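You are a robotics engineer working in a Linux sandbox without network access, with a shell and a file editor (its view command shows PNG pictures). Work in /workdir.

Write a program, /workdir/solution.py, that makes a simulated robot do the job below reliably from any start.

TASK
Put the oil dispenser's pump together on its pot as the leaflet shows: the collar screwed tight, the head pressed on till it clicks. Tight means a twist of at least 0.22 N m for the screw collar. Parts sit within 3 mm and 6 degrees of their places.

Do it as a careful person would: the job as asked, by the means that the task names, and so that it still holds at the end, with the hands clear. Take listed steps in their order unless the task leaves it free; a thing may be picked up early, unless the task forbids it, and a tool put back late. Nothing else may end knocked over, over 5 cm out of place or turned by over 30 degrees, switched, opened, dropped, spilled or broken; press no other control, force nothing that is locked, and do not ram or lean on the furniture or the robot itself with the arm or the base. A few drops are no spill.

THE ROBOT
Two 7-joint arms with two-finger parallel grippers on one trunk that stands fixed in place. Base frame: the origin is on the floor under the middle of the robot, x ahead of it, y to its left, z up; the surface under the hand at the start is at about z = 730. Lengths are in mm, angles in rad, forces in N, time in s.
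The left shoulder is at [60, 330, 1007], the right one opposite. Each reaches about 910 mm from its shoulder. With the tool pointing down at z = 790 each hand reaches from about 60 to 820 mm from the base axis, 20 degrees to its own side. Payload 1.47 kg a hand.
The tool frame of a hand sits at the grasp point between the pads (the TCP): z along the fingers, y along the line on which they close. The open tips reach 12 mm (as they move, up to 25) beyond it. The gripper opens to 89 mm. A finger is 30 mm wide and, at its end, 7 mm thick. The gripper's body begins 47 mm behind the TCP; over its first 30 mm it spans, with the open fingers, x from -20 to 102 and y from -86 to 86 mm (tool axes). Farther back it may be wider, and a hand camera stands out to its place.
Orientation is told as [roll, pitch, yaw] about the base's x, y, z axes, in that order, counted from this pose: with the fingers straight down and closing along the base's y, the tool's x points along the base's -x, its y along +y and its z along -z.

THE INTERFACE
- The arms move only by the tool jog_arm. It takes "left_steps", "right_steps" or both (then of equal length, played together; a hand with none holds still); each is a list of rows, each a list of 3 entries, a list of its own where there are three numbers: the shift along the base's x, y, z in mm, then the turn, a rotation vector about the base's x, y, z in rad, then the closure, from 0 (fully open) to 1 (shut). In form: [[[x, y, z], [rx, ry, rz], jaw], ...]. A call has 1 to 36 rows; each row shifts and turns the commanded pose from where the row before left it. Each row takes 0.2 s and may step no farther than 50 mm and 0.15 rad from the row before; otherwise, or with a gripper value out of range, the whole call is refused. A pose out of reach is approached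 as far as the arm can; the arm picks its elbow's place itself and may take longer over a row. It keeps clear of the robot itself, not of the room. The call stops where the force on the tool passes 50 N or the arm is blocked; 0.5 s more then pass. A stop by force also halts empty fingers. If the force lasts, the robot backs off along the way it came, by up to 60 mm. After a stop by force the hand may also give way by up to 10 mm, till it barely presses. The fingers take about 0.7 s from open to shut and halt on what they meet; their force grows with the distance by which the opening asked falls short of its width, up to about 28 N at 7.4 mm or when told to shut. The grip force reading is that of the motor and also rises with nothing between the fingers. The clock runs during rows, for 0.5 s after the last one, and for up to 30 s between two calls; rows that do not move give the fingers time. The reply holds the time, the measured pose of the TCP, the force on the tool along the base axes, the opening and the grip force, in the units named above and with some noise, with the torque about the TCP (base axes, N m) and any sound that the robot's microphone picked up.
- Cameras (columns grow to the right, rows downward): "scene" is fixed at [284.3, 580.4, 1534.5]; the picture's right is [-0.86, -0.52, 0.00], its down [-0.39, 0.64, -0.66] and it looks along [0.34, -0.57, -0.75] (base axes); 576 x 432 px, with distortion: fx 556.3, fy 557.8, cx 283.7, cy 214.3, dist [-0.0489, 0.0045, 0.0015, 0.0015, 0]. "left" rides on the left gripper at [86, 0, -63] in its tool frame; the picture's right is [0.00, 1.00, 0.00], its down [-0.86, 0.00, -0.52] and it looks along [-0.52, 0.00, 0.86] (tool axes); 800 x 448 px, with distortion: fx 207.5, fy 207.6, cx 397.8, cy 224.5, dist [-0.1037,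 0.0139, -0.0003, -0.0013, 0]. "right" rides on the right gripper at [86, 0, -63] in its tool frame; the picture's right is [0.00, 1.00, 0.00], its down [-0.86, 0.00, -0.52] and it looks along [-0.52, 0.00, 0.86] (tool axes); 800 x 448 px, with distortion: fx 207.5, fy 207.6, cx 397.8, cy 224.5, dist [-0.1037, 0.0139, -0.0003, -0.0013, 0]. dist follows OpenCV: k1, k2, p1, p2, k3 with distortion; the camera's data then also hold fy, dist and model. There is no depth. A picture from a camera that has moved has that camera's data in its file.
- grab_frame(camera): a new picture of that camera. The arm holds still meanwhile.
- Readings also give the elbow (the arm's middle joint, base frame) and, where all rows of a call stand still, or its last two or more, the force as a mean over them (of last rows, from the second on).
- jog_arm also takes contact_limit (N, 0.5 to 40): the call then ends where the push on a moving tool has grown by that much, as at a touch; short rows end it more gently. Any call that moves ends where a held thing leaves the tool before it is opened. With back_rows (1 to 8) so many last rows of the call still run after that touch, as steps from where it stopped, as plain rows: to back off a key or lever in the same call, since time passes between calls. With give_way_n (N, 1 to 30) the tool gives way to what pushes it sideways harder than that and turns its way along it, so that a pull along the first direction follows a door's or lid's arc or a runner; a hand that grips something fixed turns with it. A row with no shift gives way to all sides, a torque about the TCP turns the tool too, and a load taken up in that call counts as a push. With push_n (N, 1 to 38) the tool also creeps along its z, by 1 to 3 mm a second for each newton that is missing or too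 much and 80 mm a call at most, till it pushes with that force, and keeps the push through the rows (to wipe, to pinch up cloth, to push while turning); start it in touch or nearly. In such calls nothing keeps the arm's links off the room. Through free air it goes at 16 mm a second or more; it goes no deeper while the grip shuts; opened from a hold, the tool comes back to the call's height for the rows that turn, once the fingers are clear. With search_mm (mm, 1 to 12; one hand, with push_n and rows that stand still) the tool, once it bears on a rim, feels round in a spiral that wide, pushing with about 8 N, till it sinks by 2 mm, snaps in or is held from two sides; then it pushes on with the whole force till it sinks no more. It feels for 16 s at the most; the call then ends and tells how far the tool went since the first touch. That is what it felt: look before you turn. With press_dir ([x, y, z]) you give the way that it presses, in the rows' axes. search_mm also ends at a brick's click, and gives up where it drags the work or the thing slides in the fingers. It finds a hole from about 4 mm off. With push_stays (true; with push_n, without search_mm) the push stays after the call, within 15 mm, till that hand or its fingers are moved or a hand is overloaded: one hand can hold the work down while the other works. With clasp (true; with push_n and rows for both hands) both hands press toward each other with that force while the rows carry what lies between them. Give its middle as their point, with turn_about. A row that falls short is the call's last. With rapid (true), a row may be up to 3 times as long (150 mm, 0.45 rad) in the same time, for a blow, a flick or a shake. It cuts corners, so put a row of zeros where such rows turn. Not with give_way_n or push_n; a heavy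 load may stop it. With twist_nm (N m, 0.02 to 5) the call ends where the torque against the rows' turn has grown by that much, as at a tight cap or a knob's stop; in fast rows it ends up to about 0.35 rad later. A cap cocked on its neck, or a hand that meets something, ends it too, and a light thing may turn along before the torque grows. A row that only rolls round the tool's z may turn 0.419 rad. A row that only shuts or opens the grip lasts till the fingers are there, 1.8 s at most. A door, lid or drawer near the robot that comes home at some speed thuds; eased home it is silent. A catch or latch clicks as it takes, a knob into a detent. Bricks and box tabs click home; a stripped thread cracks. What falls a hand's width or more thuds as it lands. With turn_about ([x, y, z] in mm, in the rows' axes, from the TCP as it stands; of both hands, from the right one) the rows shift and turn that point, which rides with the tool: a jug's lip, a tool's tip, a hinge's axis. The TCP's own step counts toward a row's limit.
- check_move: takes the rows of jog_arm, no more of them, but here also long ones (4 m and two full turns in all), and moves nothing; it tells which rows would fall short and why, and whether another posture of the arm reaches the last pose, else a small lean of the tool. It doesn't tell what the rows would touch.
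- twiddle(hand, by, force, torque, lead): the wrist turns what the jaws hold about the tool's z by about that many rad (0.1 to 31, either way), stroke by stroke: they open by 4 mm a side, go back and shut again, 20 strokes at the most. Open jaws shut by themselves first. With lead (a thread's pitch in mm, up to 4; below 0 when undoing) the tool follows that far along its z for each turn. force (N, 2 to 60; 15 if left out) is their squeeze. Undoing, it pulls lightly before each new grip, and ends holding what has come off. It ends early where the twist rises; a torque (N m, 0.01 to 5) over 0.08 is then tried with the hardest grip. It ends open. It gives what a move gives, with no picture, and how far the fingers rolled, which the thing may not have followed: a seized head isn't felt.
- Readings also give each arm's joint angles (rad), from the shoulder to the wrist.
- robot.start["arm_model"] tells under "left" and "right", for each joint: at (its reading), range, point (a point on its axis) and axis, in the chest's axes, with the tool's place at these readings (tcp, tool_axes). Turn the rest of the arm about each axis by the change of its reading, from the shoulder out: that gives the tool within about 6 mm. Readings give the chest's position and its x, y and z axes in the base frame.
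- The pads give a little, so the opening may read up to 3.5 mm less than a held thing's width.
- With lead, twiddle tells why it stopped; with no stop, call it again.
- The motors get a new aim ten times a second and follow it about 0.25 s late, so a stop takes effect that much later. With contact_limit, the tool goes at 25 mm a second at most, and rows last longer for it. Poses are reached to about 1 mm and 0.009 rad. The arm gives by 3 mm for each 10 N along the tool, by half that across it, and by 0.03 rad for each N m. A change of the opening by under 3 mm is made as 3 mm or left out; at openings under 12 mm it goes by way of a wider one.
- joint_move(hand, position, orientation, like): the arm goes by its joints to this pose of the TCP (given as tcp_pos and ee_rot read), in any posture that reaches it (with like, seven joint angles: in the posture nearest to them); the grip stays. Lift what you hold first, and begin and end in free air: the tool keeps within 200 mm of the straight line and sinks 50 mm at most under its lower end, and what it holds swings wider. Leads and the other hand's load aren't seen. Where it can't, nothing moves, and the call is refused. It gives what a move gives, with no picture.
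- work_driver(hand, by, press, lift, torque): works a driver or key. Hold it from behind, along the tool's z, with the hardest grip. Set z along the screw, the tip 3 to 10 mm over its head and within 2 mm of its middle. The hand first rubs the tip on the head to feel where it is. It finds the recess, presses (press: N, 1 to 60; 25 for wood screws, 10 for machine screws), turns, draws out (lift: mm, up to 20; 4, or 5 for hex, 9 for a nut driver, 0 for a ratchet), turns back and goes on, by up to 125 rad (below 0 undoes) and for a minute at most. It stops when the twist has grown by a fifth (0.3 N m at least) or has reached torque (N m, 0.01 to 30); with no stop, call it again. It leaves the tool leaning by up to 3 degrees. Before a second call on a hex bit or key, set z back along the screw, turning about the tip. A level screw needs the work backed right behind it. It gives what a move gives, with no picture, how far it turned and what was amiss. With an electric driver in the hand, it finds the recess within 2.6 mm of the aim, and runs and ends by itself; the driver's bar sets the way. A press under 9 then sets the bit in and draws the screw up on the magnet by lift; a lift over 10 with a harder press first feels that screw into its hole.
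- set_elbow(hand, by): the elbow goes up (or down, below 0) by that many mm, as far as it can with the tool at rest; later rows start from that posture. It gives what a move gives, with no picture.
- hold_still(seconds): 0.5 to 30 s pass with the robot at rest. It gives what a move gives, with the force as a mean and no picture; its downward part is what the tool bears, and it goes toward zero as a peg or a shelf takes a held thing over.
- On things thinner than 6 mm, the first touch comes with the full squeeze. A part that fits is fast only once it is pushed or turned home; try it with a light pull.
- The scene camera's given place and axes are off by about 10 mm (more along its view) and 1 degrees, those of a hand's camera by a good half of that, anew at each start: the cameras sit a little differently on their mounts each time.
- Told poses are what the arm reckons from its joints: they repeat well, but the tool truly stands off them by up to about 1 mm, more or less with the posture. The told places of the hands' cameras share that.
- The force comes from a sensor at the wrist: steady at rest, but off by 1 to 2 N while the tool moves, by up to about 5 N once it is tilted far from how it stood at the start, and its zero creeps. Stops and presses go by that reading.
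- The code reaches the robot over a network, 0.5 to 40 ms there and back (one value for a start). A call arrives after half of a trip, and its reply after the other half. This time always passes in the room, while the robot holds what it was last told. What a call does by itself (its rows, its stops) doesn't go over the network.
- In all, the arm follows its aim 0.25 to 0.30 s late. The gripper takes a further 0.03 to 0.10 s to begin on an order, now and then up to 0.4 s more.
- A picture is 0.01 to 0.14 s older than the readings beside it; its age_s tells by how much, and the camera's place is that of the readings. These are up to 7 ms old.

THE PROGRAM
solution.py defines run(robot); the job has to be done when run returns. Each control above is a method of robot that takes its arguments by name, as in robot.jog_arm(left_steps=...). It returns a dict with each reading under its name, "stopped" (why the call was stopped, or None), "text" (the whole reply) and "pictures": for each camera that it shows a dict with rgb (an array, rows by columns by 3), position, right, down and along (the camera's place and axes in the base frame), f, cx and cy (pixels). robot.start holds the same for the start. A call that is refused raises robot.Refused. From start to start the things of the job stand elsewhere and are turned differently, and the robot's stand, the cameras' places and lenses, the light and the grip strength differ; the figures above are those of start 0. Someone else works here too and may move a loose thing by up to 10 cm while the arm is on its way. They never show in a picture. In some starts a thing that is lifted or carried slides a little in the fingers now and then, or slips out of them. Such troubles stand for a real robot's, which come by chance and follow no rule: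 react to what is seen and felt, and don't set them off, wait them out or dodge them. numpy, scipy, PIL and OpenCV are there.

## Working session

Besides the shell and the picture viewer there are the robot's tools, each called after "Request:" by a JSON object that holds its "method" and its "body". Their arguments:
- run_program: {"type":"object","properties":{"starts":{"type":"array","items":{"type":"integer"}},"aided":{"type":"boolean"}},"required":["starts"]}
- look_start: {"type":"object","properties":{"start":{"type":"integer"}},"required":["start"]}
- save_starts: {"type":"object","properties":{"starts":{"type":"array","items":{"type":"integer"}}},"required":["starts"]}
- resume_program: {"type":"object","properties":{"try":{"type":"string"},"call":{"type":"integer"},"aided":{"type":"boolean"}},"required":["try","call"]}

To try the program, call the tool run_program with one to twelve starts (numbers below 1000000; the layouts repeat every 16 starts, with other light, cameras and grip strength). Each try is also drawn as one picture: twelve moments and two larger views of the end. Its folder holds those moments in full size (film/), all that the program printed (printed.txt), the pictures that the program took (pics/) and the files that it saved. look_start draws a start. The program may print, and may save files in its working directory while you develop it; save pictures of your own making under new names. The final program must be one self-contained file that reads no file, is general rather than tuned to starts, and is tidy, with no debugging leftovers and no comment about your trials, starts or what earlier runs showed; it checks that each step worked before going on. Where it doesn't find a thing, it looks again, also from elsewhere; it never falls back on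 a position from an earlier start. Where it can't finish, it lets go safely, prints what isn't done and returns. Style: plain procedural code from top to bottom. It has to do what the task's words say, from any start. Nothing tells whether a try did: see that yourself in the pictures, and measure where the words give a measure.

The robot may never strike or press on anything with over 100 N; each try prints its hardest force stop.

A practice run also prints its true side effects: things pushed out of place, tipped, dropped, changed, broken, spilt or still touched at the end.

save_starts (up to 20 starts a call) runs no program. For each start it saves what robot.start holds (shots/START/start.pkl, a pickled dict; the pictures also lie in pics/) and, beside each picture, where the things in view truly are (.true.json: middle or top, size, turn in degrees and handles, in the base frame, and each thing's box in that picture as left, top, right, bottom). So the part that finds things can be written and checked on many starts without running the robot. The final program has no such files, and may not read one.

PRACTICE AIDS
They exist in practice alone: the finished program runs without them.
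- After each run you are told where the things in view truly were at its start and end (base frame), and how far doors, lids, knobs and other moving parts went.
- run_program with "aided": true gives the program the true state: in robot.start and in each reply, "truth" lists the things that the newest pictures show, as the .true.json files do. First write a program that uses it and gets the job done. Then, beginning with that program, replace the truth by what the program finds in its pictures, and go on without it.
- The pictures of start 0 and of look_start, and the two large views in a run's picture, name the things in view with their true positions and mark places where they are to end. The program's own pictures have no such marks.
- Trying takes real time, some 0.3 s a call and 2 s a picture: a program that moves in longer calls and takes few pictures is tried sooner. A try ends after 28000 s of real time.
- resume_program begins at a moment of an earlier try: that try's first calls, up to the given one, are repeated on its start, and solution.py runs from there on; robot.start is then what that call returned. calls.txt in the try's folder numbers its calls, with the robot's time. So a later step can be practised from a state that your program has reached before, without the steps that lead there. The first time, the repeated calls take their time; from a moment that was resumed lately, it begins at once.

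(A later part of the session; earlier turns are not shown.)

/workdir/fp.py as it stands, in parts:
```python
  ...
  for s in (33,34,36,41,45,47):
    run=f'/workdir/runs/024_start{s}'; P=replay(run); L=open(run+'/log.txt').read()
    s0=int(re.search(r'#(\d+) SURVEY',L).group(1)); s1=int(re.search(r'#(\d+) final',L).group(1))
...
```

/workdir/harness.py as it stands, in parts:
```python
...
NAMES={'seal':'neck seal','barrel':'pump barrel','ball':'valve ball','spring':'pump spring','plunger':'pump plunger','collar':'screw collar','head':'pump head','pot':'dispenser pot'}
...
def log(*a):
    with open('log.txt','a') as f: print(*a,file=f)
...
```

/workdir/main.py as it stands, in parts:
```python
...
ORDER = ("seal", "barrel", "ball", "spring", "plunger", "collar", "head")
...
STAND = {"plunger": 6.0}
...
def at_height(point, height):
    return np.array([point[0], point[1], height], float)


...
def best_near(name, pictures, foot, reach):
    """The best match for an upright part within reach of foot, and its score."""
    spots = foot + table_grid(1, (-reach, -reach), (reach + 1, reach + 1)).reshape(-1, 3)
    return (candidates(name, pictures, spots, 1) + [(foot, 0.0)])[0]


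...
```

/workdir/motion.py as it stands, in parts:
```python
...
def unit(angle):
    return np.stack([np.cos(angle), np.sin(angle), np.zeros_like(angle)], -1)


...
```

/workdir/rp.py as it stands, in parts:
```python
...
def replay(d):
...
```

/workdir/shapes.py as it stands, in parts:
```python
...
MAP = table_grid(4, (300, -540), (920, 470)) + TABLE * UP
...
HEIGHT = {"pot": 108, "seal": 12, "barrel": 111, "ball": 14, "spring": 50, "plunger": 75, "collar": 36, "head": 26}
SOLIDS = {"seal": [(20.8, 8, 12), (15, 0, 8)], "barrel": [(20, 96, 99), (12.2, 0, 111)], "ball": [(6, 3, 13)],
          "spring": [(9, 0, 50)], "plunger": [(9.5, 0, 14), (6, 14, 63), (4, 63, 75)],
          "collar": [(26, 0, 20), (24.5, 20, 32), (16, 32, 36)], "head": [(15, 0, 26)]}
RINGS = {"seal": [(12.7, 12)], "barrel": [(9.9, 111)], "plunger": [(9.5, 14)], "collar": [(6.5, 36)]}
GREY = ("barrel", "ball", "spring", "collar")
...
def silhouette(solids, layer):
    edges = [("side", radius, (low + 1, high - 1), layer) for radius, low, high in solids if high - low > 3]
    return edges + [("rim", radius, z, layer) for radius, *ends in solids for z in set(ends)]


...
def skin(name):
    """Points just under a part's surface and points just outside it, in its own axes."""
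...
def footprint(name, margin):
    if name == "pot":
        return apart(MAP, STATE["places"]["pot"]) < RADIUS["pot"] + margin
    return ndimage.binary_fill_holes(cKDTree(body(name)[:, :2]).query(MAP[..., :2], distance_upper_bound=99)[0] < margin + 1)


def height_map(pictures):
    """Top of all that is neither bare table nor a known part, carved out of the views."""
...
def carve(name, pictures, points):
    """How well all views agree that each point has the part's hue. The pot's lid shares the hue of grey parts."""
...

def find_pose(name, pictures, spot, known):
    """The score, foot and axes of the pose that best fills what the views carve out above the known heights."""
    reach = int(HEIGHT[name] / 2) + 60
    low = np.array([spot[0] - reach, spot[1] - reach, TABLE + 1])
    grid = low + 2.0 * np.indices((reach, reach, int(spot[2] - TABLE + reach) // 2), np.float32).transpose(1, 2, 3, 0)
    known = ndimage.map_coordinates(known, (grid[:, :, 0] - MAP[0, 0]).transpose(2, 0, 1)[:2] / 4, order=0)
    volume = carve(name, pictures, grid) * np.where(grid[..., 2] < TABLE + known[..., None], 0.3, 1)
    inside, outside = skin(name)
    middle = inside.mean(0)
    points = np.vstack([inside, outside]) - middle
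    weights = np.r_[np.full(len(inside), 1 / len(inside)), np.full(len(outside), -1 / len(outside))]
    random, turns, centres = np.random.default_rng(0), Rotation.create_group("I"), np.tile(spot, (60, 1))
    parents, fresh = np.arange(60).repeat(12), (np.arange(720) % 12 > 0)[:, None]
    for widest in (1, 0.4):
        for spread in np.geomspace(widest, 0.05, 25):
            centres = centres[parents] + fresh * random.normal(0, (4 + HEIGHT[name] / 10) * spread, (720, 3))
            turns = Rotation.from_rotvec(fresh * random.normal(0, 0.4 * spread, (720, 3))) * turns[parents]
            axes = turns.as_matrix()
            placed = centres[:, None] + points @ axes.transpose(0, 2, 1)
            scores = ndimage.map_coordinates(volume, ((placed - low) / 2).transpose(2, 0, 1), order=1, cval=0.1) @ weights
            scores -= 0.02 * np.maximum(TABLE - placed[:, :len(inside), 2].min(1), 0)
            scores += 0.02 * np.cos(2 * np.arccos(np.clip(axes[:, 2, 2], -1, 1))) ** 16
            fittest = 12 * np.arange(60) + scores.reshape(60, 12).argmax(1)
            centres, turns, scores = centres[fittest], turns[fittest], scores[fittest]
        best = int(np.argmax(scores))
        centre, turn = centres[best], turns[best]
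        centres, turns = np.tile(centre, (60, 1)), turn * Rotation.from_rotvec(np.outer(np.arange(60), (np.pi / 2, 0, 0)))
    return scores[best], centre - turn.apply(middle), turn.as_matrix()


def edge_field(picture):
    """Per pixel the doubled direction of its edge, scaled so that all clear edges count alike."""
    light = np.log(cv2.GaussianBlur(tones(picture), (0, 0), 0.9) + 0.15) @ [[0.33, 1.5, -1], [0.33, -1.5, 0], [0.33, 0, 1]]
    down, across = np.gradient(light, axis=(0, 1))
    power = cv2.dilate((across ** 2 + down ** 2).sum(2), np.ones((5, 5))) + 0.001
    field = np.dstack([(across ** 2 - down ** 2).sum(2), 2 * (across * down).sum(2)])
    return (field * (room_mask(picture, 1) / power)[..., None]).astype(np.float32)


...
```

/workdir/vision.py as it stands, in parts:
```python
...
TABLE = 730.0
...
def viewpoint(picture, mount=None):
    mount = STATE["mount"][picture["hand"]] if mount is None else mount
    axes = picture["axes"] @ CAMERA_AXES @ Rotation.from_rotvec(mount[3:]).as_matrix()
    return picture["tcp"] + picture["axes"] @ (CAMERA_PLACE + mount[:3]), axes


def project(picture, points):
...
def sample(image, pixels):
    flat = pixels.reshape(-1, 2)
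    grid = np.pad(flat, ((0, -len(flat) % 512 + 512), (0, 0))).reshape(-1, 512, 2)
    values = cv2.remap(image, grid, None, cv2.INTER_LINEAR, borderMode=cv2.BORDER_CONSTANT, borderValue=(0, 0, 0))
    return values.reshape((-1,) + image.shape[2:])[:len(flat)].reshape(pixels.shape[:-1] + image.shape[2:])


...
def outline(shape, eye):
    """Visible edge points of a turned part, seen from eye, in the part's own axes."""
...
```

View /tmp/a.png

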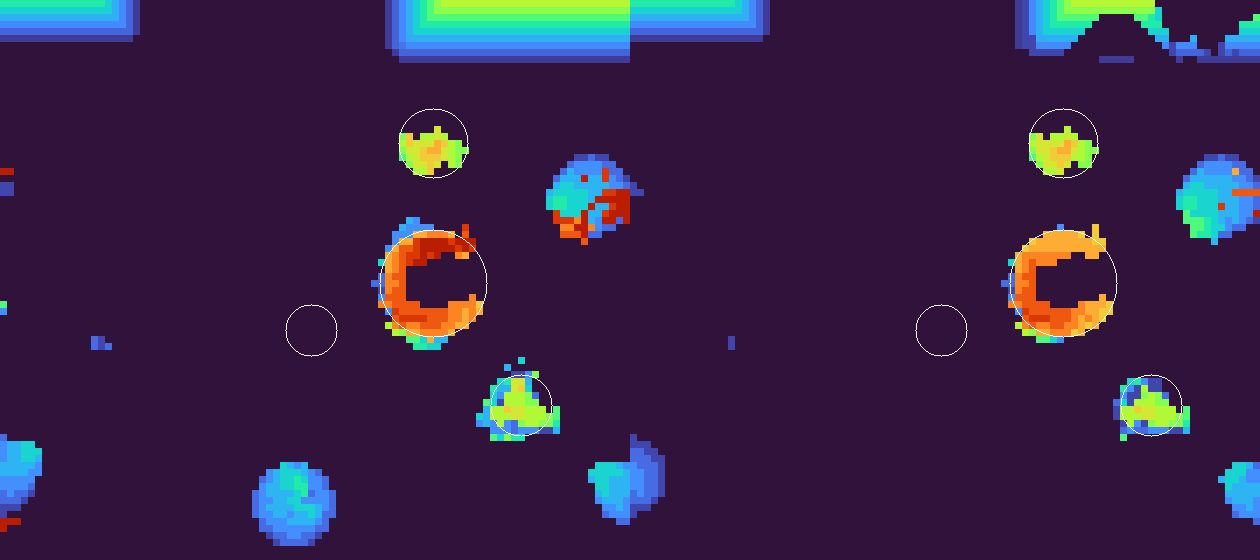

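```bash
cd /workdir && python - <<'E'
s=open('shapes.py').read()
a=s.index('def find_pose('); b=s.index('def edge_field(')
s=s[:a]+'''def fill_volume(name, pictures, spot, known, ground):
    """Sixty resting poses (score, foot, axes) that fill what the views carve out round spot, above the known heights."""
    reach = int(HEIGHT[name] / 2) + 60
    low = np.array([spot[0] - reach, spot[1] - reach, TABLE + 1])
    grid = low + 2.0 * np.indices((reach, reach, int(spot[2] - TABLE + reach) // 2), np.float32).transpose(1, 2, 3, 0)
    volume = carve(name, pictures, grid) * np.where(grid[..., 2] < TABLE + under(known, grid[:, :, :1]), 0.3, 1)
    inside, outside = skin(name)
    middle = inside.mean(0)
    points = np.vstack([inside, outside]) - middle
    weights = np.r_[np.full(len(inside), 1 / len(inside)), np.full(len(outside), -1 / len(outside))]
    random, turns, centres = np.random.default_rng(0), Rotation.create_group("I"), np.tile(spot, (60, 1))
    parents, fresh = np.arange(60).repeat(12), (np.arange(720) % 12 > 0)[:, None]
    for spread in np.geomspace(1, 0.04, 40):
        centres = centres[parents] + fresh * random.normal(0, (4 + HEIGHT[name] / 10) * spread, (720, 3))
        turns = Rotation.from_rotvec(fresh * random.normal(0, 0.4 * spread, (720, 3))) * turns[parents]
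        placed = centres[:, None] + points @ turns.as_matrix().transpose(0, 2, 1)
        scores = ndimage.map_coordinates(volume, ((placed - low) / 2).transpose(2, 0, 1), order=1, cval=0.1) @ weights
        rise = placed[:, :len(inside), 2] - TABLE - 0.8
        scores -= 0.03 * np.maximum(-rise.min(1), 0) + 0.015 * np.clip((rise - under(ground, placed[:, :len(inside)])).min(1), 0, 20)
        fittest = 12 * np.arange(60) + scores.reshape(60, 12).argmax(1)
        centres, turns, scores = centres[fittest], turns[fittest], scores[fittest]
    return list(zip(scores, centres - turns.apply(middle), turns.as_matrix()))


def under(heights, points):
    return ndimage.map_coordinates(heights, np.moveaxis(points - MAP[0, 0], -1, 0)[:2] / 4, order=0)


def edge_matches(name, picture, field, foot, turn):
    """Points a little to either side of a part's visible edges, the edges' ways, and how well the picture agrees."""
    circles = [(radius, z) for radius, *ends in SOLIDS[name] for z in ends] + RINGS.get(name, [])
    shape = {"solids": SOLIDS[name], "edges": [edge for edge in silhouette(SOLIDS[name], "grey") if edge[0] == "side"]}
    if name == "spring":
        shape, circles = {"solids": [], "edges": []}, [(8.5, z) for z in np.linspace(0.5, 49.5, 9)]
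    shape["edges"] += [("ring", radius, z, "grey") for radius, z in circles]
    points, normal, _ = outline(shape, (viewpoint(picture)[0] - foot) @ turn)
    tries = points[:, None] + np.linspace(-1.5, 1.5, 13)[:, None] * normal[:, None]
    pixels = project(picture, foot + tries @ turn.T)
    across, down = (pixels[:, -1] - pixels[:, 0]).T
    ways = unit(2 * np.arctan2(down, across))[:, :2]
    return tries, ways, (sample(field, pixels) * ways[:, None]).sum(2)


'''+s[b:]
s=s.replace('''RINGS = {"seal": [(12.7, 12)], "barrel": [(9.9, 111)], "plunger": [(9.5, 14)], "collar": [(6.5, 36)]}''','''RINGS = {"seal": [(12.7, 0), (12.7, 12)], "barrel": [(9.9, 111)], "collar": [(22, 0), (6.5, 36)], "head": [(4, 0)]}''')
open('shapes.py','w').write(s)
E
cat > /tmp/fp4.py <<'E'
from rp import *
import re,time,builtins
builtins.note=lambda *a,**k:None
out={}
for s in [int(a) for a in sys.argv[1:]]:
    run=f'/workdir/runs/026_start{s}'; P=replay(run); L=open(run+'/log.txt').read(); ks=sorted(P.meta)
    m=P.meta[[c for c in ks][28]]; STATE['places'],STATE['turns']=dict(m['places']),dict(m['turns']); H=height_map([P[c] for c in ks[:28]])
    STATE['places']={'pot':m['places']['pot']}
    for name in ORDER:
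        a=int(re.search(r'#(\d+) ORBIT '+name,L).group(1)); b=int(re.search(r'#(\d+) ORBITED '+name,L).group(1))
        V=[P[c] for c in ks if a<c<=b]; T=V[-1]['T'][NAMES[name]]; c=np.array(T['centre'],float); t0=time.time()
        spot=c+(8,-8,0); ground=np.where(H==27,27,0)+88*footprint('pot',0)
        poses=fill_volume(name,V,spot,np.maximum(H,ground),ground); F=[edge_field(p) for p in V]
        poses.sort(key=lambda p:-p[0]); keep=[]
        for p in poses:
            if all(p[2][:,2]@q[2][:,2]<0.9 for q in keep): keep.append(p)
        txt=[]
        for sc,foot,turn in keep[:5]:
            e=np.concatenate([edge_matches(name,p,f,foot,turn)[2].max(1) for p,f in zip(V,F)]).mean()
            cen=foot+turn@(27*(name=='head'),0,HEIGHT[name]/2)
            txt.append('%3.0f° h%.2f e%.2f d%-2.0f'%(np.degrees(np.arccos(np.clip(turn[2,2],-1,1))),sc,e,np.linalg.norm(cen-c)))
        print(s,'%-7s'%name,'%3d'%T['tilt'],'st%.2f'%best_near(name,V,at_height(spot,TABLE+STAND.get(name,0)),20)[1],'|',' | '.join(txt),'%.0fs'%(time.time()-t0),flush=True)
E
(python /tmp/fp4.py 52 55 > /tmp/o1 & python /tmp/fp4.py 56 58 > /tmp/o2; wait); cat /tmp/o1 /tmp/o2 | sort -k2,2 -s
```

```text
52 ball      4 st0.79 |  56° h0.60 e0.24 d1  |  94° h0.60 e0.20 d1  |  45° h0.60 e0.28 d1  | 103° h0.60 e0.19 d1  |  79° h0.59 e0.22 d1  4s
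55 ball      7 st0.91 |  54° h0.46 e0.18 d2  |  69° h0.46 e0.19 d1  | 127° h0.46 e0.19 d3  |  70° h0.46 e0.19 d1  | 132° h0.46 e0.16 d3  4s
56 ball     15 st0.93 |  56° h0.58 e0.27 d0  | 125° h0.58 e0.27 d2  |  54° h0.58 e0.26 d1  | 117° h0.58 e0.28 d2  |  57° h0.58 e0.26 d1  4s
58 ball     16 st0.70 |  50° h0.51 e0.25 d0  |  58° h0.50 e0.25 d1  | 110° h0.50 e0.25 d2  |  60° h0.50 e0.27 d1  | 125° h0.50 e0.27 d2  4s
52 barrel   85 st0.00 |  84° h0.46 e0.51 d1  |  93° h0.43 e0.26 d3  | 122° h0.21 e0.16 d22 |  31° h0.15 e0.13 d43 |  43° h0.15 e0.16 d35 5s
55 barrel   85 st0.00 |  86° h0.44 e0.42 d3  |  88° h0.42 e0.22 d3  | 131° h0.20 e0.15 d29 | 116° h0.19 e0.16 d23 |  55° h0.17 e0.15 d26 5s
56 barrel   85 st0.00 |  87° h0.44 e0.42 d3  |  86° h0.43 e0.20 d2  | 119° h0.20 e0.17 d23 | 137° h0.18 e0.11 d39 |  15° h0.16 e0.09 d50 5s
58 barrel    0 st0.87 |   1° h0.18 e0.50 d3  | 107° h0.16 e0.12 d44 | 179° h0.15 e0.30 d2  | 127° h0.14 e0.16 d33 |  73° h0.13 e0.10 d46 5s
52 collar  180 st0.77 |  43° h0.44 e0.30 d12 |  48° h0.44 e0.28 d12 |  93° h0.44 e0.24 d8  |  46° h0.43 e0.25 d12 |  44° h0.43 e0.26 d11 4s
55 collar   97 st0.69 | 101° h0.48 e0.37 d1  |  87° h0.46 e0.29 d3  |  88° h0.43 e0.15 d3  | 105° h0.42 e0.16 d3  |  75° h0.42 e0.14 d3  5s
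56 collar    0 st0.76 |   6° h0.49 e0.43 d3  | 172° h0.42 e0.32 d2  | 105° h0.40 e0.18 d7  |  95° h0.39 e0.17 d7  | 102° h0.39 e0.18 d7  4s
58 collar    0 st0.78 |   6° h0.49 e0.45 d2  | 173° h0.40 e0.32 d2  | 102° h0.39 e0.15 d7  |  93° h0.39 e0.14 d8  | 102° h0.38 e0.15 d8  4s
52 head      0 st0.26 |  13° h0.44 e0.40 d2  | 172° h0.43 e0.36 d6  |  86° h0.36 e0.25 d33 |  95° h0.36 e0.27 d23 |  18° h0.35 e0.32 d12 4s
55 head     90 st0.76 |  89° h0.45 e0.45 d1  |  86° h0.37 e0.30 d6  |  94° h0.35 e0.32 d42 |  56° h0.33 e0.25 d33 |  87° h0.33 e0.20 d41 5s
56 head     90 st0.31 |  89° h0.47 e0.39 d1  |  88° h0.39 e0.40 d41 |  88° h0.35 e0.27 d42 |   8° h0.33 e0.25 d28 | 156° h0.33 e0.26 d31 4s
58 head    180 st0.28 | 175° h0.45 e0.48 d2  |  17° h0.37 e0.40 d4  | 131° h0.37 e0.16 d3  | 111° h0.37 e0.18 d4  |  89° h0.34 e0.24 d41 5s
52 plunger  94 st0.21 |  94° h0.59 e0.48 d1  |  95° h0.47 e0.25 d10 |  61° h0.27 e0.25 d22 |  37° h0.26 e0.19 d30 |   4° h0.21 e0.13 d34 5s
55 plunger  94 st0.31 |  93° h0.58 e0.35 d1  |  94° h0.48 e0.18 d10 |   7° h0.32 e0.13 d40 |  64° h0.27 e0.09 d21 |  50° h0.24 e0.16 d25 5s
56 plunger  94 st0.56 |  94° h0.59 e0.42 d2  |  94° h0.47 e0.24 d6  |   7° h0.31 e0.14 d40 | 168° h0.24 e0.10 d33 | 145° h0.19 e0.15 d11 5s
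58 plunger   0 st0.87 |   2° h0.46 e0.31 d19 | 177° h0.39 e0.30 d2  |  46° h0.19 e0.14 d22 |  94° h0.18 e0.15 d32 |  93° h0.17 e0.14 d31 5s
52 seal      0 st0.95 |   1° h0.58 e0.77 d1  | 167° h0.49 e0.62 d5  | 165° h0.48 e0.60 d5  | 146° h0.37 e0.42 d11 | 145° h0.35 e0.42 d12 4s
55 seal    180 st0.60 | 178° h0.57 e0.58 d1  |   0° h0.37 e0.41 d1  | 131° h0.27 e0.21 d15 |  51° h0.25 e0.24 d9  | 113° h0.22 e0.16 d19 4s
56 seal      0 st0.96 |   0° h0.58 e0.76 d1  | 165° h0.49 e0.55 d5  | 166° h0.46 e0.53 d5  | 140° h0.34 e0.33 d12 | 120° h0.27 e0.24 d18 4s
58 seal    180 st0.46 | 177° h0.40 e0.52 d1  |   1° h0.26 e0.38 d1  | 142° h0.16 e0.21 d12 |  39° h0.15 e0.27 d7  |  89° h0.14 e0.14 d19 4s
52 spring    0 st0.63 | 178° h0.35 e0.31 d1  |   4° h0.34 e0.30 d1  |  89° h0.23 e0.13 d16 |  90° h0.22 e0.14 d16 |  92° h0.22 e0.13 d16 4s
55 spring   90 st0.36 |  89° h0.34 e0.19 d1  |  88° h0.34 e0.19 d1  |  88° h0.19 e0.12 d3  |  59° h0.18 e0.15 d10 |  33° h0.18 e0.17 d18 4s
56 spring   90 st0.28 |  89° h0.33 e0.19 d1  |  90° h0.32 e0.19 d1  | 134° h0.17 e0.12 d27 | 175° h0.16 e0.17 d21 |  63° h0.15 e0.13 d21 4s
58 spring   90 st0.22 |  90° h0.36 e0.14 d3  |  90° h0.36 e0.14 d4  |  89° h0.32 e0.10 d10 |  90° h0.31 e0.10 d10 |  90° h0.26 e0.11 d6  4s
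```

```bash
cd /workdir && wc -l *.py && cat motion.py
```

```text
     6 cam.py
    75 dev.py
    27 devdrop.py
    41 devroles.py
     3 devsol.py
    61 fh.py
    42 fh2.py
    64 fp.py
    64 harness.py
    10 inhand.py
    15 kin.py
   798 main.py
   139 motion.py
    41 off.py
    25 rect.py
    21 rp.py
   328 shapes.py
     2 solution.py
    18 tab.py
   205 vision.py
  1985 total
"""Put the oil dispenser's pump together on its pot.

Both hand cameras survey the table and are calibrated on the pot and on their own fingers. Then seal, barrel,
ball, spring, plunger, collar and head are each measured, picked up, lowered into place by touch and checked.
Lengths are in mm, angles in rad; a part's foot is the middle of its lower end.
"""
from itertools import product

import cv2
import numpy as np
from scipy import ndimage
from scipy.spatial import cKDTree
from scipy.spatial.transform import Rotation

SIDE = {"left": 1, "right": -1}
FULL_OPEN = 88.8
LONGEST_STRETCH = 626.0
LEAST_TWIST = 0.42
TOOL_DOWN = np.diag([-1.0, 1.0, -1.0])
UP = np.array([0.0, 0.0, 1.0])
STILL = (np.zeros(3), np.zeros(3))
STATE = {}


# ---------------------------------------------------------------- arms

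def unit(angle):
    return np.stack([np.cos(angle), np.sin(angle), np.zeros_like(angle)], -1)


def wrap(angle):
    return (angle + np.pi) % (2 * np.pi) - np.pi


def apart(first, second):
    return np.linalg.norm((first - second)[..., :2], axis=-1)


def shoulder(hand):
    return np.array([60.0, 330.0 * SIDE[hand], 1007.0])


def bearing(hand, point):
    away = np.asarray(point) - shoulder(hand)
    return np.arctan2(away[1], away[0])


def twisted(hand, point, twist):
    """The yaw of a hand at point whose wrist is wound this far from its stop."""
    return bearing(hand, point) + SIDE[hand] * twist


def nearest_yaw(hand, point, yaw):
    twist = SIDE[hand] * (yaw - bearing(hand, point)) % (2 * np.pi)
    return twisted(hand, point, np.clip(twist, LEAST_TWIST, 2 * np.pi - LEAST_TWIST))


def tool_axes(yaw, lean):
    return Rotation.from_euler("yz", [-lean, yaw]).as_matrix() @ TOOL_DOWN


def tip_reach(width):
    """How far the fingertips stand out beyond the TCP at this opening."""
    return np.sqrt(55.0 ** 2 - ((width - 17.0) / 2) ** 2) - 29.6


def stretch(hand, point, yaw, lean):
    """The span that upper arm and forearm have to bridge for this pose."""
    along = tool_axes(yaw, lean)[:, 2]
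    span = np.asarray(point) - 247.0 * along - shoulder(hand)
    rise = span @ along
    return np.hypot(rise, np.sqrt(span @ span - rise ** 2) - 76.0)


def within_reach(hand, point, yaw, lean):
    point = np.array(point, float)
    while stretch(hand, point, yaw, lean) > LONGEST_STRETCH and apart(point, shoulder(hand)) > 300:
        point -= unit(bearing(hand, point))
    return point


def reading(hand, name):
    return np.array(STATE["reply"][hand + "_" + name])


def tool_frame(hand):
    turn = Rotation.from_euler("xyz", reading(hand, "ee_rot")).as_matrix()
    return reading(hand, "tcp_pos"), turn @ TOOL_DOWN


def tool_pose(hand):
    point, axes = tool_frame(hand)
    yaw = np.arctan2(-axes[0, 1], axes[1, 1])
    wound = twisted(hand, point, reading(hand, "joint angles")[6] + np.pi)
    return point, wound + wrap(yaw - wound), np.arctan2(axes[:, 2] @ unit(yaw), -axes[2, 2])


def jog(hand, rows, **options):
    """Play rows of (shift, turn); true if they ran to their end."""
    closure = STATE["closure"][hand]
    steps = [[[float(v) for v in shift], [float(v) for v in turn], closure] for shift, turn in rows]
    for first in range(0, len(steps), 36):
        STATE["reply"] = STATE["robot"].jog_arm(**{hand + "_steps": steps[first:first + 36]}, **options)
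        STATE["snapped"] |= "snap" in STATE["reply"]["text"]
        if STATE["reply"]["stopped"] or "out of reach" in STATE["reply"]["text"]:
            return False
    return True


def set_jaws(hand, width):
    STATE["closure"][hand] = float(np.clip(1 - width / FULL_OPEN, 0, 1))
    jog(hand, [STILL, STILL])


def shift(hand, offset, step=20.0, **options):
    count = int(np.ceil(np.linalg.norm(offset) / step + 1e-6))
    return jog(hand, [(offset / count, np.zeros(3))] * count + [STILL], **options)


def move(hand, point, yaw, lean=0.0, step=30.0, **options):
    """Go straight toward a pose, drawing in where it is out of reach. Turning the wrist makes the elbow sink."""
    start, yaw0, lean0 = tool_pose(hand)
    twist0, twist1 = yaw0 - bearing(hand, start), yaw - bearing(hand, point)
    turn = abs(twist1 - twist0) + abs(yaw - yaw0 - twist1 + twist0) + abs(lean - lean0)
    count = int(max(1, np.ceil(np.linalg.norm(point - start) / step), np.ceil(turn / 0.135)))
    rows, last, last_axes = [], start, tool_frame(hand)[1]
    for share in np.arange(1, count + 1) / count:
        here = start + share * (point - start)
        angles = bearing(hand, here) + twist0 + share * (twist1 - twist0), lean0 + share * (lean - lean0)
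        here, axes = within_reach(hand, here, *angles), tool_axes(*angles)
        rows.append((here - last, Rotation.from_matrix(axes @ last_axes.T).as_rotvec()))
        last, last_axes = here, axes
    pieces = np.array_split(np.arange(count), max(1, int(np.ceil(abs(twist1 - twist0) / 2))))
    for piece in pieces:
        if not jog(hand, [rows[number] for number in piece] + [STILL], **options):
            return False
        if count > 5 and abs(reading(hand, "joint angles")[2]) > 0.35:
            STATE["reply"] = STATE["robot"].set_elbow(hand=hand, by=150)
    return True
```

```bash
cd /workdir && cat vision.py
```

```text
from motion import *

TABLE = 730.0
LAYERS = {"grey": (-1.0, 0.0, 1.0), "red": (1.0, -1.0, 0.0), "green": (-1.0, 1.0, 0.0), "dark": (-0.2, -0.2, -0.2)}
FINGER_LINES = np.array([[(15, 7.4, -4), (15, 7.4, -13), (0, 1, 0)], [(15, 3, -1.6), (15, 6, -1.6), (0, 0, 1)],
                         [(11, 0, -1.4), (-11, 0, -1.4), (0, -1, 0)], [(-15, 0.2, -6), (-15, 0.2, -30), (0, -1, 0)]])
CAMERA_PLACE = np.array([86.0, 0.0, -62.6])
CAMERA_AXES = np.array([[0.0, -0.8557, -0.5175], [1.0, 0.0, 0.0], [0.0, -0.5175, 0.8557]])


def register(picture, hand, tcp, opening):
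    """Give a picture the tool's frame at its moment, on the same footing as the tool's readings."""
    axes = np.column_stack([picture["right"], picture["down"], picture["along"]]) @ CAMERA_AXES.T
    told = picture["position"] - axes @ CAMERA_PLACE
    STATE["gaps"][hand].append(told - tcp)
    return dict(picture, hand=hand, axes=axes, tcp=told - np.mean(STATE["gaps"][hand], 0), opening=float(opening))


def viewpoint(picture, mount=None):
    mount = STATE["mount"][picture["hand"]] if mount is None else mount
    axes = picture["axes"] @ CAMERA_AXES @ Rotation.from_rotvec(mount[3:]).as_matrix()
    return picture["tcp"] + picture["axes"] @ (CAMERA_PLACE + mount[:3]), axes


def project(picture, points):
    eye, axes = viewpoint(picture)
    local = (np.asarray(points) - eye) @ axes
    depth = np.maximum(local[..., 2], 1e-3)
    x, y = local[..., 0] / depth, local[..., 1] / depth
    k1, k2, p1, p2, k3 = picture["dist"]
    r = np.minimum(x * x + y * y, 9.0)
    gain = 1 + r * (k1 + r * (k2 + r * k3))
    column = picture["cx"] + picture["f"] * (x * gain + 2 * p1 * x * y + p2 * (r + 2 * x * x))
    row = picture["cy"] + picture["fy"] * (y * gain + p1 * (r + 2 * y * y) + 2 * p2 * x * y)
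    return np.clip(np.stack([column, row], -1), -2000, 2000).astype(np.float32)


def sample(image, pixels):
    flat = pixels.reshape(-1, 2)
    grid = np.pad(flat, ((0, -len(flat) % 512 + 512), (0, 0))).reshape(-1, 512, 2)
    values = cv2.remap(image, grid, None, cv2.INTER_LINEAR, borderMode=cv2.BORDER_CONSTANT, borderValue=(0, 0, 0))
    return values.reshape((-1,) + image.shape[2:])[:len(flat)].reshape(pixels.shape[:-1] + image.shape[2:])


def table_grid(step, low=(280, -460), high=(840, 460)):
    x, y = np.meshgrid(np.arange(low[0], high[0], step), np.arange(low[1], high[1], step), indexing="ij")
    return np.stack([x, y, np.zeros_like(x)], -1).astype(float)


def room_mask(picture, margin, held=()):
    """1 where the picture shows the room, 0 on the gripper and on the held bodies (points in the tool's axes)."""
    half, tip = picture["opening"] / 2, tip_reach(picture["opening"])
    boxes = [[(-20, 30), (-48, 48), (-58, -48)]]
    for side in (-1, 1):
        boxes.append([(-15, 15), (side * half, side * (half + 9)), (tip - 32, tip - 1)])
        boxes.append([(-15, 15), (side * half, side * (half + 18)), (tip - 60, tip - 33)])
        boxes.append([(-17, 17), (side * (half - 8), side * (half + 30)), (tip - 90, tip - 55)])
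    bodies = [np.stack(np.meshgrid(*[np.linspace(*span, 5) for span in box]), -1).reshape(-1, 3) for box in boxes]
    mask = np.zeros(picture["rgb"].shape[:2], np.uint8)
    for body in bodies + list(held):
        pixels = project(picture, picture["tcp"] + body @ picture["axes"].T)
        cv2.fillConvexPoly(mask, cv2.convexHull(np.round(pixels).astype(np.int32)), 1)
    mask = cv2.dilate(mask, cv2.getStructuringElement(cv2.MORPH_ELLIPSE, (2 * margin + 1,) * 2))
    return np.pad(1.0 - mask[2:-2, 2:-2].astype(np.float32), 2)


def wood_colour(pictures):
    spots = table_grid(8, (350, -380), (750, 380)) + TABLE * UP
    colours = []
    for picture in pictures:
        pixels = project(picture, spots)
        colours.append(sample(picture["rgb"], pixels)[sample(room_mask(picture, 24), pixels) > 0.99])
    colours = np.concatenate(colours) + 1.0
    return np.median(colours / colours.mean(1, keepdims=True), 0) * np.median(colours.mean(1))


def develop(picture, held=()):
    picture["free"] = room_mask(picture, 3 if STATE["mount"][picture["hand"]].any() else 20, held)
    return picture


def tones(picture):
    """The picture's colours as shares of the table's."""
    return picture["rgb"] / STATE["wood"][picture["hand"]].astype(np.float32)


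def blocked(solids, eye, points, upto):
    ray = points - eye
    a = ray[:, 0] ** 2 + ray[:, 1] ** 2 + 1e-9
    nearest = -(ray[:, :2] @ eye[:2]) / a
    miss = eye[:2] @ eye[:2] - a * nearest ** 2
    hit = np.zeros(len(points), bool)
    for radius, low, high in solids:
        half = np.sqrt(np.maximum(radius ** 2 - miss, 0) / a)
        first, last = np.sort([(low - eye[2]) / (ray[:, 2] + 1e-9), (high - eye[2]) / (ray[:, 2] + 1e-9)], 0)
        hit |= np.maximum(first, nearest - half) < np.minimum(np.minimum(last, nearest + half), upto)
    return hit


def outline(shape, eye):
    """Visible edge points of a turned part, seen from eye, in the part's own axes."""
    found = []
    facing = np.arctan2(eye[1], eye[0])
    for kind, radius, heights, layer in shape["edges"]:
        if kind == "side":
            graze = np.arccos(min(radius / np.hypot(eye[0], eye[1]), 1.0))
            z = np.linspace(*heights, int(np.clip((heights[1] - heights[0]) / 2, 2, 20)))
            angle, z = np.repeat([facing - graze, facing + graze], len(z)), np.tile(z, 2)
        else:
            angle = np.linspace(0, 2 * np.pi, int(np.clip(2.5 * radius, 24, 90)), endpoint=False)
            z = np.full(len(angle), float(heights))
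        radial = np.stack([np.cos(angle), np.sin(angle), 0 * angle], -1)
        points = radius * radial + z[:, None] * UP
        tangent = np.tile(UP, (len(z), 1)) if kind == "side" else np.cross(UP, radial)
        ray = points - eye
        if kind == "ball":
            across = np.cross(eye - heights * UP, UP)
            down = np.cross(eye - heights * UP, across)
            radial = radial[:, :2] @ [across / np.linalg.norm(across), down / np.linalg.norm(down)]
            points = heights * UP + radius * radial
            ray = points - eye
            tangent = np.cross(radial, ray)
        normal = np.cross(tangent, ray)
        normal /= np.linalg.norm(normal, axis=1, keepdims=True)
        normal *= np.sign((normal * radial).sum(1, keepdims=True))
        if kind in ("side", "rim"):
            keep = ~blocked(shape["solids"], eye, points + 0.8 * normal, np.inf)
        else:
            keep = ~blocked(shape["solids"], eye, points + 0.3 * UP, 0.98)
        found.append(np.hstack([points, normal, np.tile(LAYERS[layer], (len(z), 1))])[keep])
    found = np.vstack(found)
    return found[:, :3], found[:, 3:6], found[:, 6:]


def find_edges(picture, points, normal, layer, reach, masked=True):
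    """For each point, the plane through the camera that holds the nearby edge, and its weight."""
    eye, axes = viewpoint(picture)
    size = np.linalg.norm(points - eye, axis=1, keepdims=True) / picture["f"]
    offsets = np.arange(-reach - 2.0, reach + 2.1, 0.5)
    pixels = project(picture, points[:, None] + (size * offsets)[..., None] * normal[:, None])
    tone = sample(tones(picture), pixels)
    slope = -ndimage.gaussian_filter1d((tone * layer[:, None]).sum(2), 1.6, 1, order=1, mode="nearest")
    slope *= 2 / (tone.mean((1, 2))[:, None] + 0.15)
    index = 4 + np.argmax((slope * (1 - 0.3 * (offsets / reach) ** 2))[:, 4:-4], 1)
    before, peak, after = [slope[np.arange(len(index)), index + k] for k in (-1, 0, 1)]
    bend = np.maximum(2 * peak - before - after, 1e-6)
    offset = offsets[index] + 0.5 * np.clip(0.5 * (after - before) / bend, -1, 1)
    weight = np.clip((peak - 0.012) / 0.05, 0, 1) * (np.abs(offset) < reach + 0.2)
    ray = points + size * offset[:, None] * normal - eye
    plane = normal - ray * ((normal * ray).sum(1) / (ray * ray).sum(1))[:, None]
    seen = sample(picture["free"], pixels).min(1) > 0.99 if masked else np.ones(len(points), bool)
    return (plane @ axes / size)[seen], weight[seen], seen


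def part_edges(picture, shape, foot, turn, reach):
    local, normal, layer = outline(shape, (viewpoint(picture)[0] - foot) @ turn)
    plane, weight, seen = find_edges(picture, foot + local @ turn.T, normal @ turn.T, layer, reach)
    return picture, local[seen], plane, weight


def finger_edges(picture, reach):
    half, tip = picture["opening"] / 2, tip_reach(picture["opening"])
    lines = FINGER_LINES + np.array([(0, half, tip), (0, half, tip), (0, 0, 0)])
    first, last, outward = np.vstack([lines, lines * (1, -1, 1)]).repeat(5, 0).transpose(1, 0, 2) @ picture["axes"].T
    points = picture["tcp"] + first + np.tile(np.linspace(0, 1, 5), 8)[:, None] * (last - first)
    normal = np.cross(last - first, points - viewpoint(picture)[0])
    normal *= np.sign((normal * outward).sum(1, keepdims=True)) / np.linalg.norm(normal, axis=1, keepdims=True)
    plane, weight, _ = find_edges(picture, points, normal, np.tile(LAYERS["dark"], (len(points), 1)), reach, False)
    return picture, points, plane, weight


def fit_outline(shape, pictures, foot, freedom=(20, 20, 0, 0, 0), reaches=(6, 4, 2.5, 2), hand=None):
    """Fit place and tilt of a part to its edges; with hand, that hand's camera mount as well."""
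    spread = np.array(list(freedom) + ([6, 6, 6, 0.01, 0.01, 0.01] if hand else []), float)
    guess = np.zeros(len(spread))
    start = np.asarray(foot, float)

    def unpack(values):
        values = values * spread
        return start + values[:3], Rotation.from_rotvec([*values[3:5], 0]).as_matrix(), values[5:] if hand else None

    def misfit(values):
        place, axes, mount = unpack(values)
        gaps = []
        for number, (picture, points, plane, _) in enumerate(edges):
            eye, camera = viewpoint(picture, mount)
            points = place + points @ axes.T if number < len(pictures) else points
            gaps.append((((points - eye) @ camera) * plane).sum(1))
        return np.concatenate(gaps)

    for reach in reaches:
        edges = [part_edges(picture, shape, *unpack(guess)[:2], reach) for picture in pictures]
        if hand:
            edges += [finger_edges(picture, reach) for picture in pictures]
        weight = np.concatenate([edge[3] for edge in edges])
        for _ in range(4):
            gap = misfit(guess)
            slopes = np.column_stack([(misfit(guess + 1e-3 * step) - gap) * 1e3 for step in np.eye(len(guess))])
            trust = weight / (1 + (gap / (0.25 * reach)) ** 2)
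            guess = guess - np.linalg.solve(slopes.T * trust @ slopes + np.eye(len(guess)), slopes.T * trust @ gap + guess)
        if hand:
            STATE["mount"][hand] = unpack(guess)[2]
    gap = misfit(guess)
    support = (weight * np.exp(-(gap / 1.2) ** 2)).sum() / (len(gap) + 10)
    return unpack(guess)[0], unpack(guess)[1], support
```

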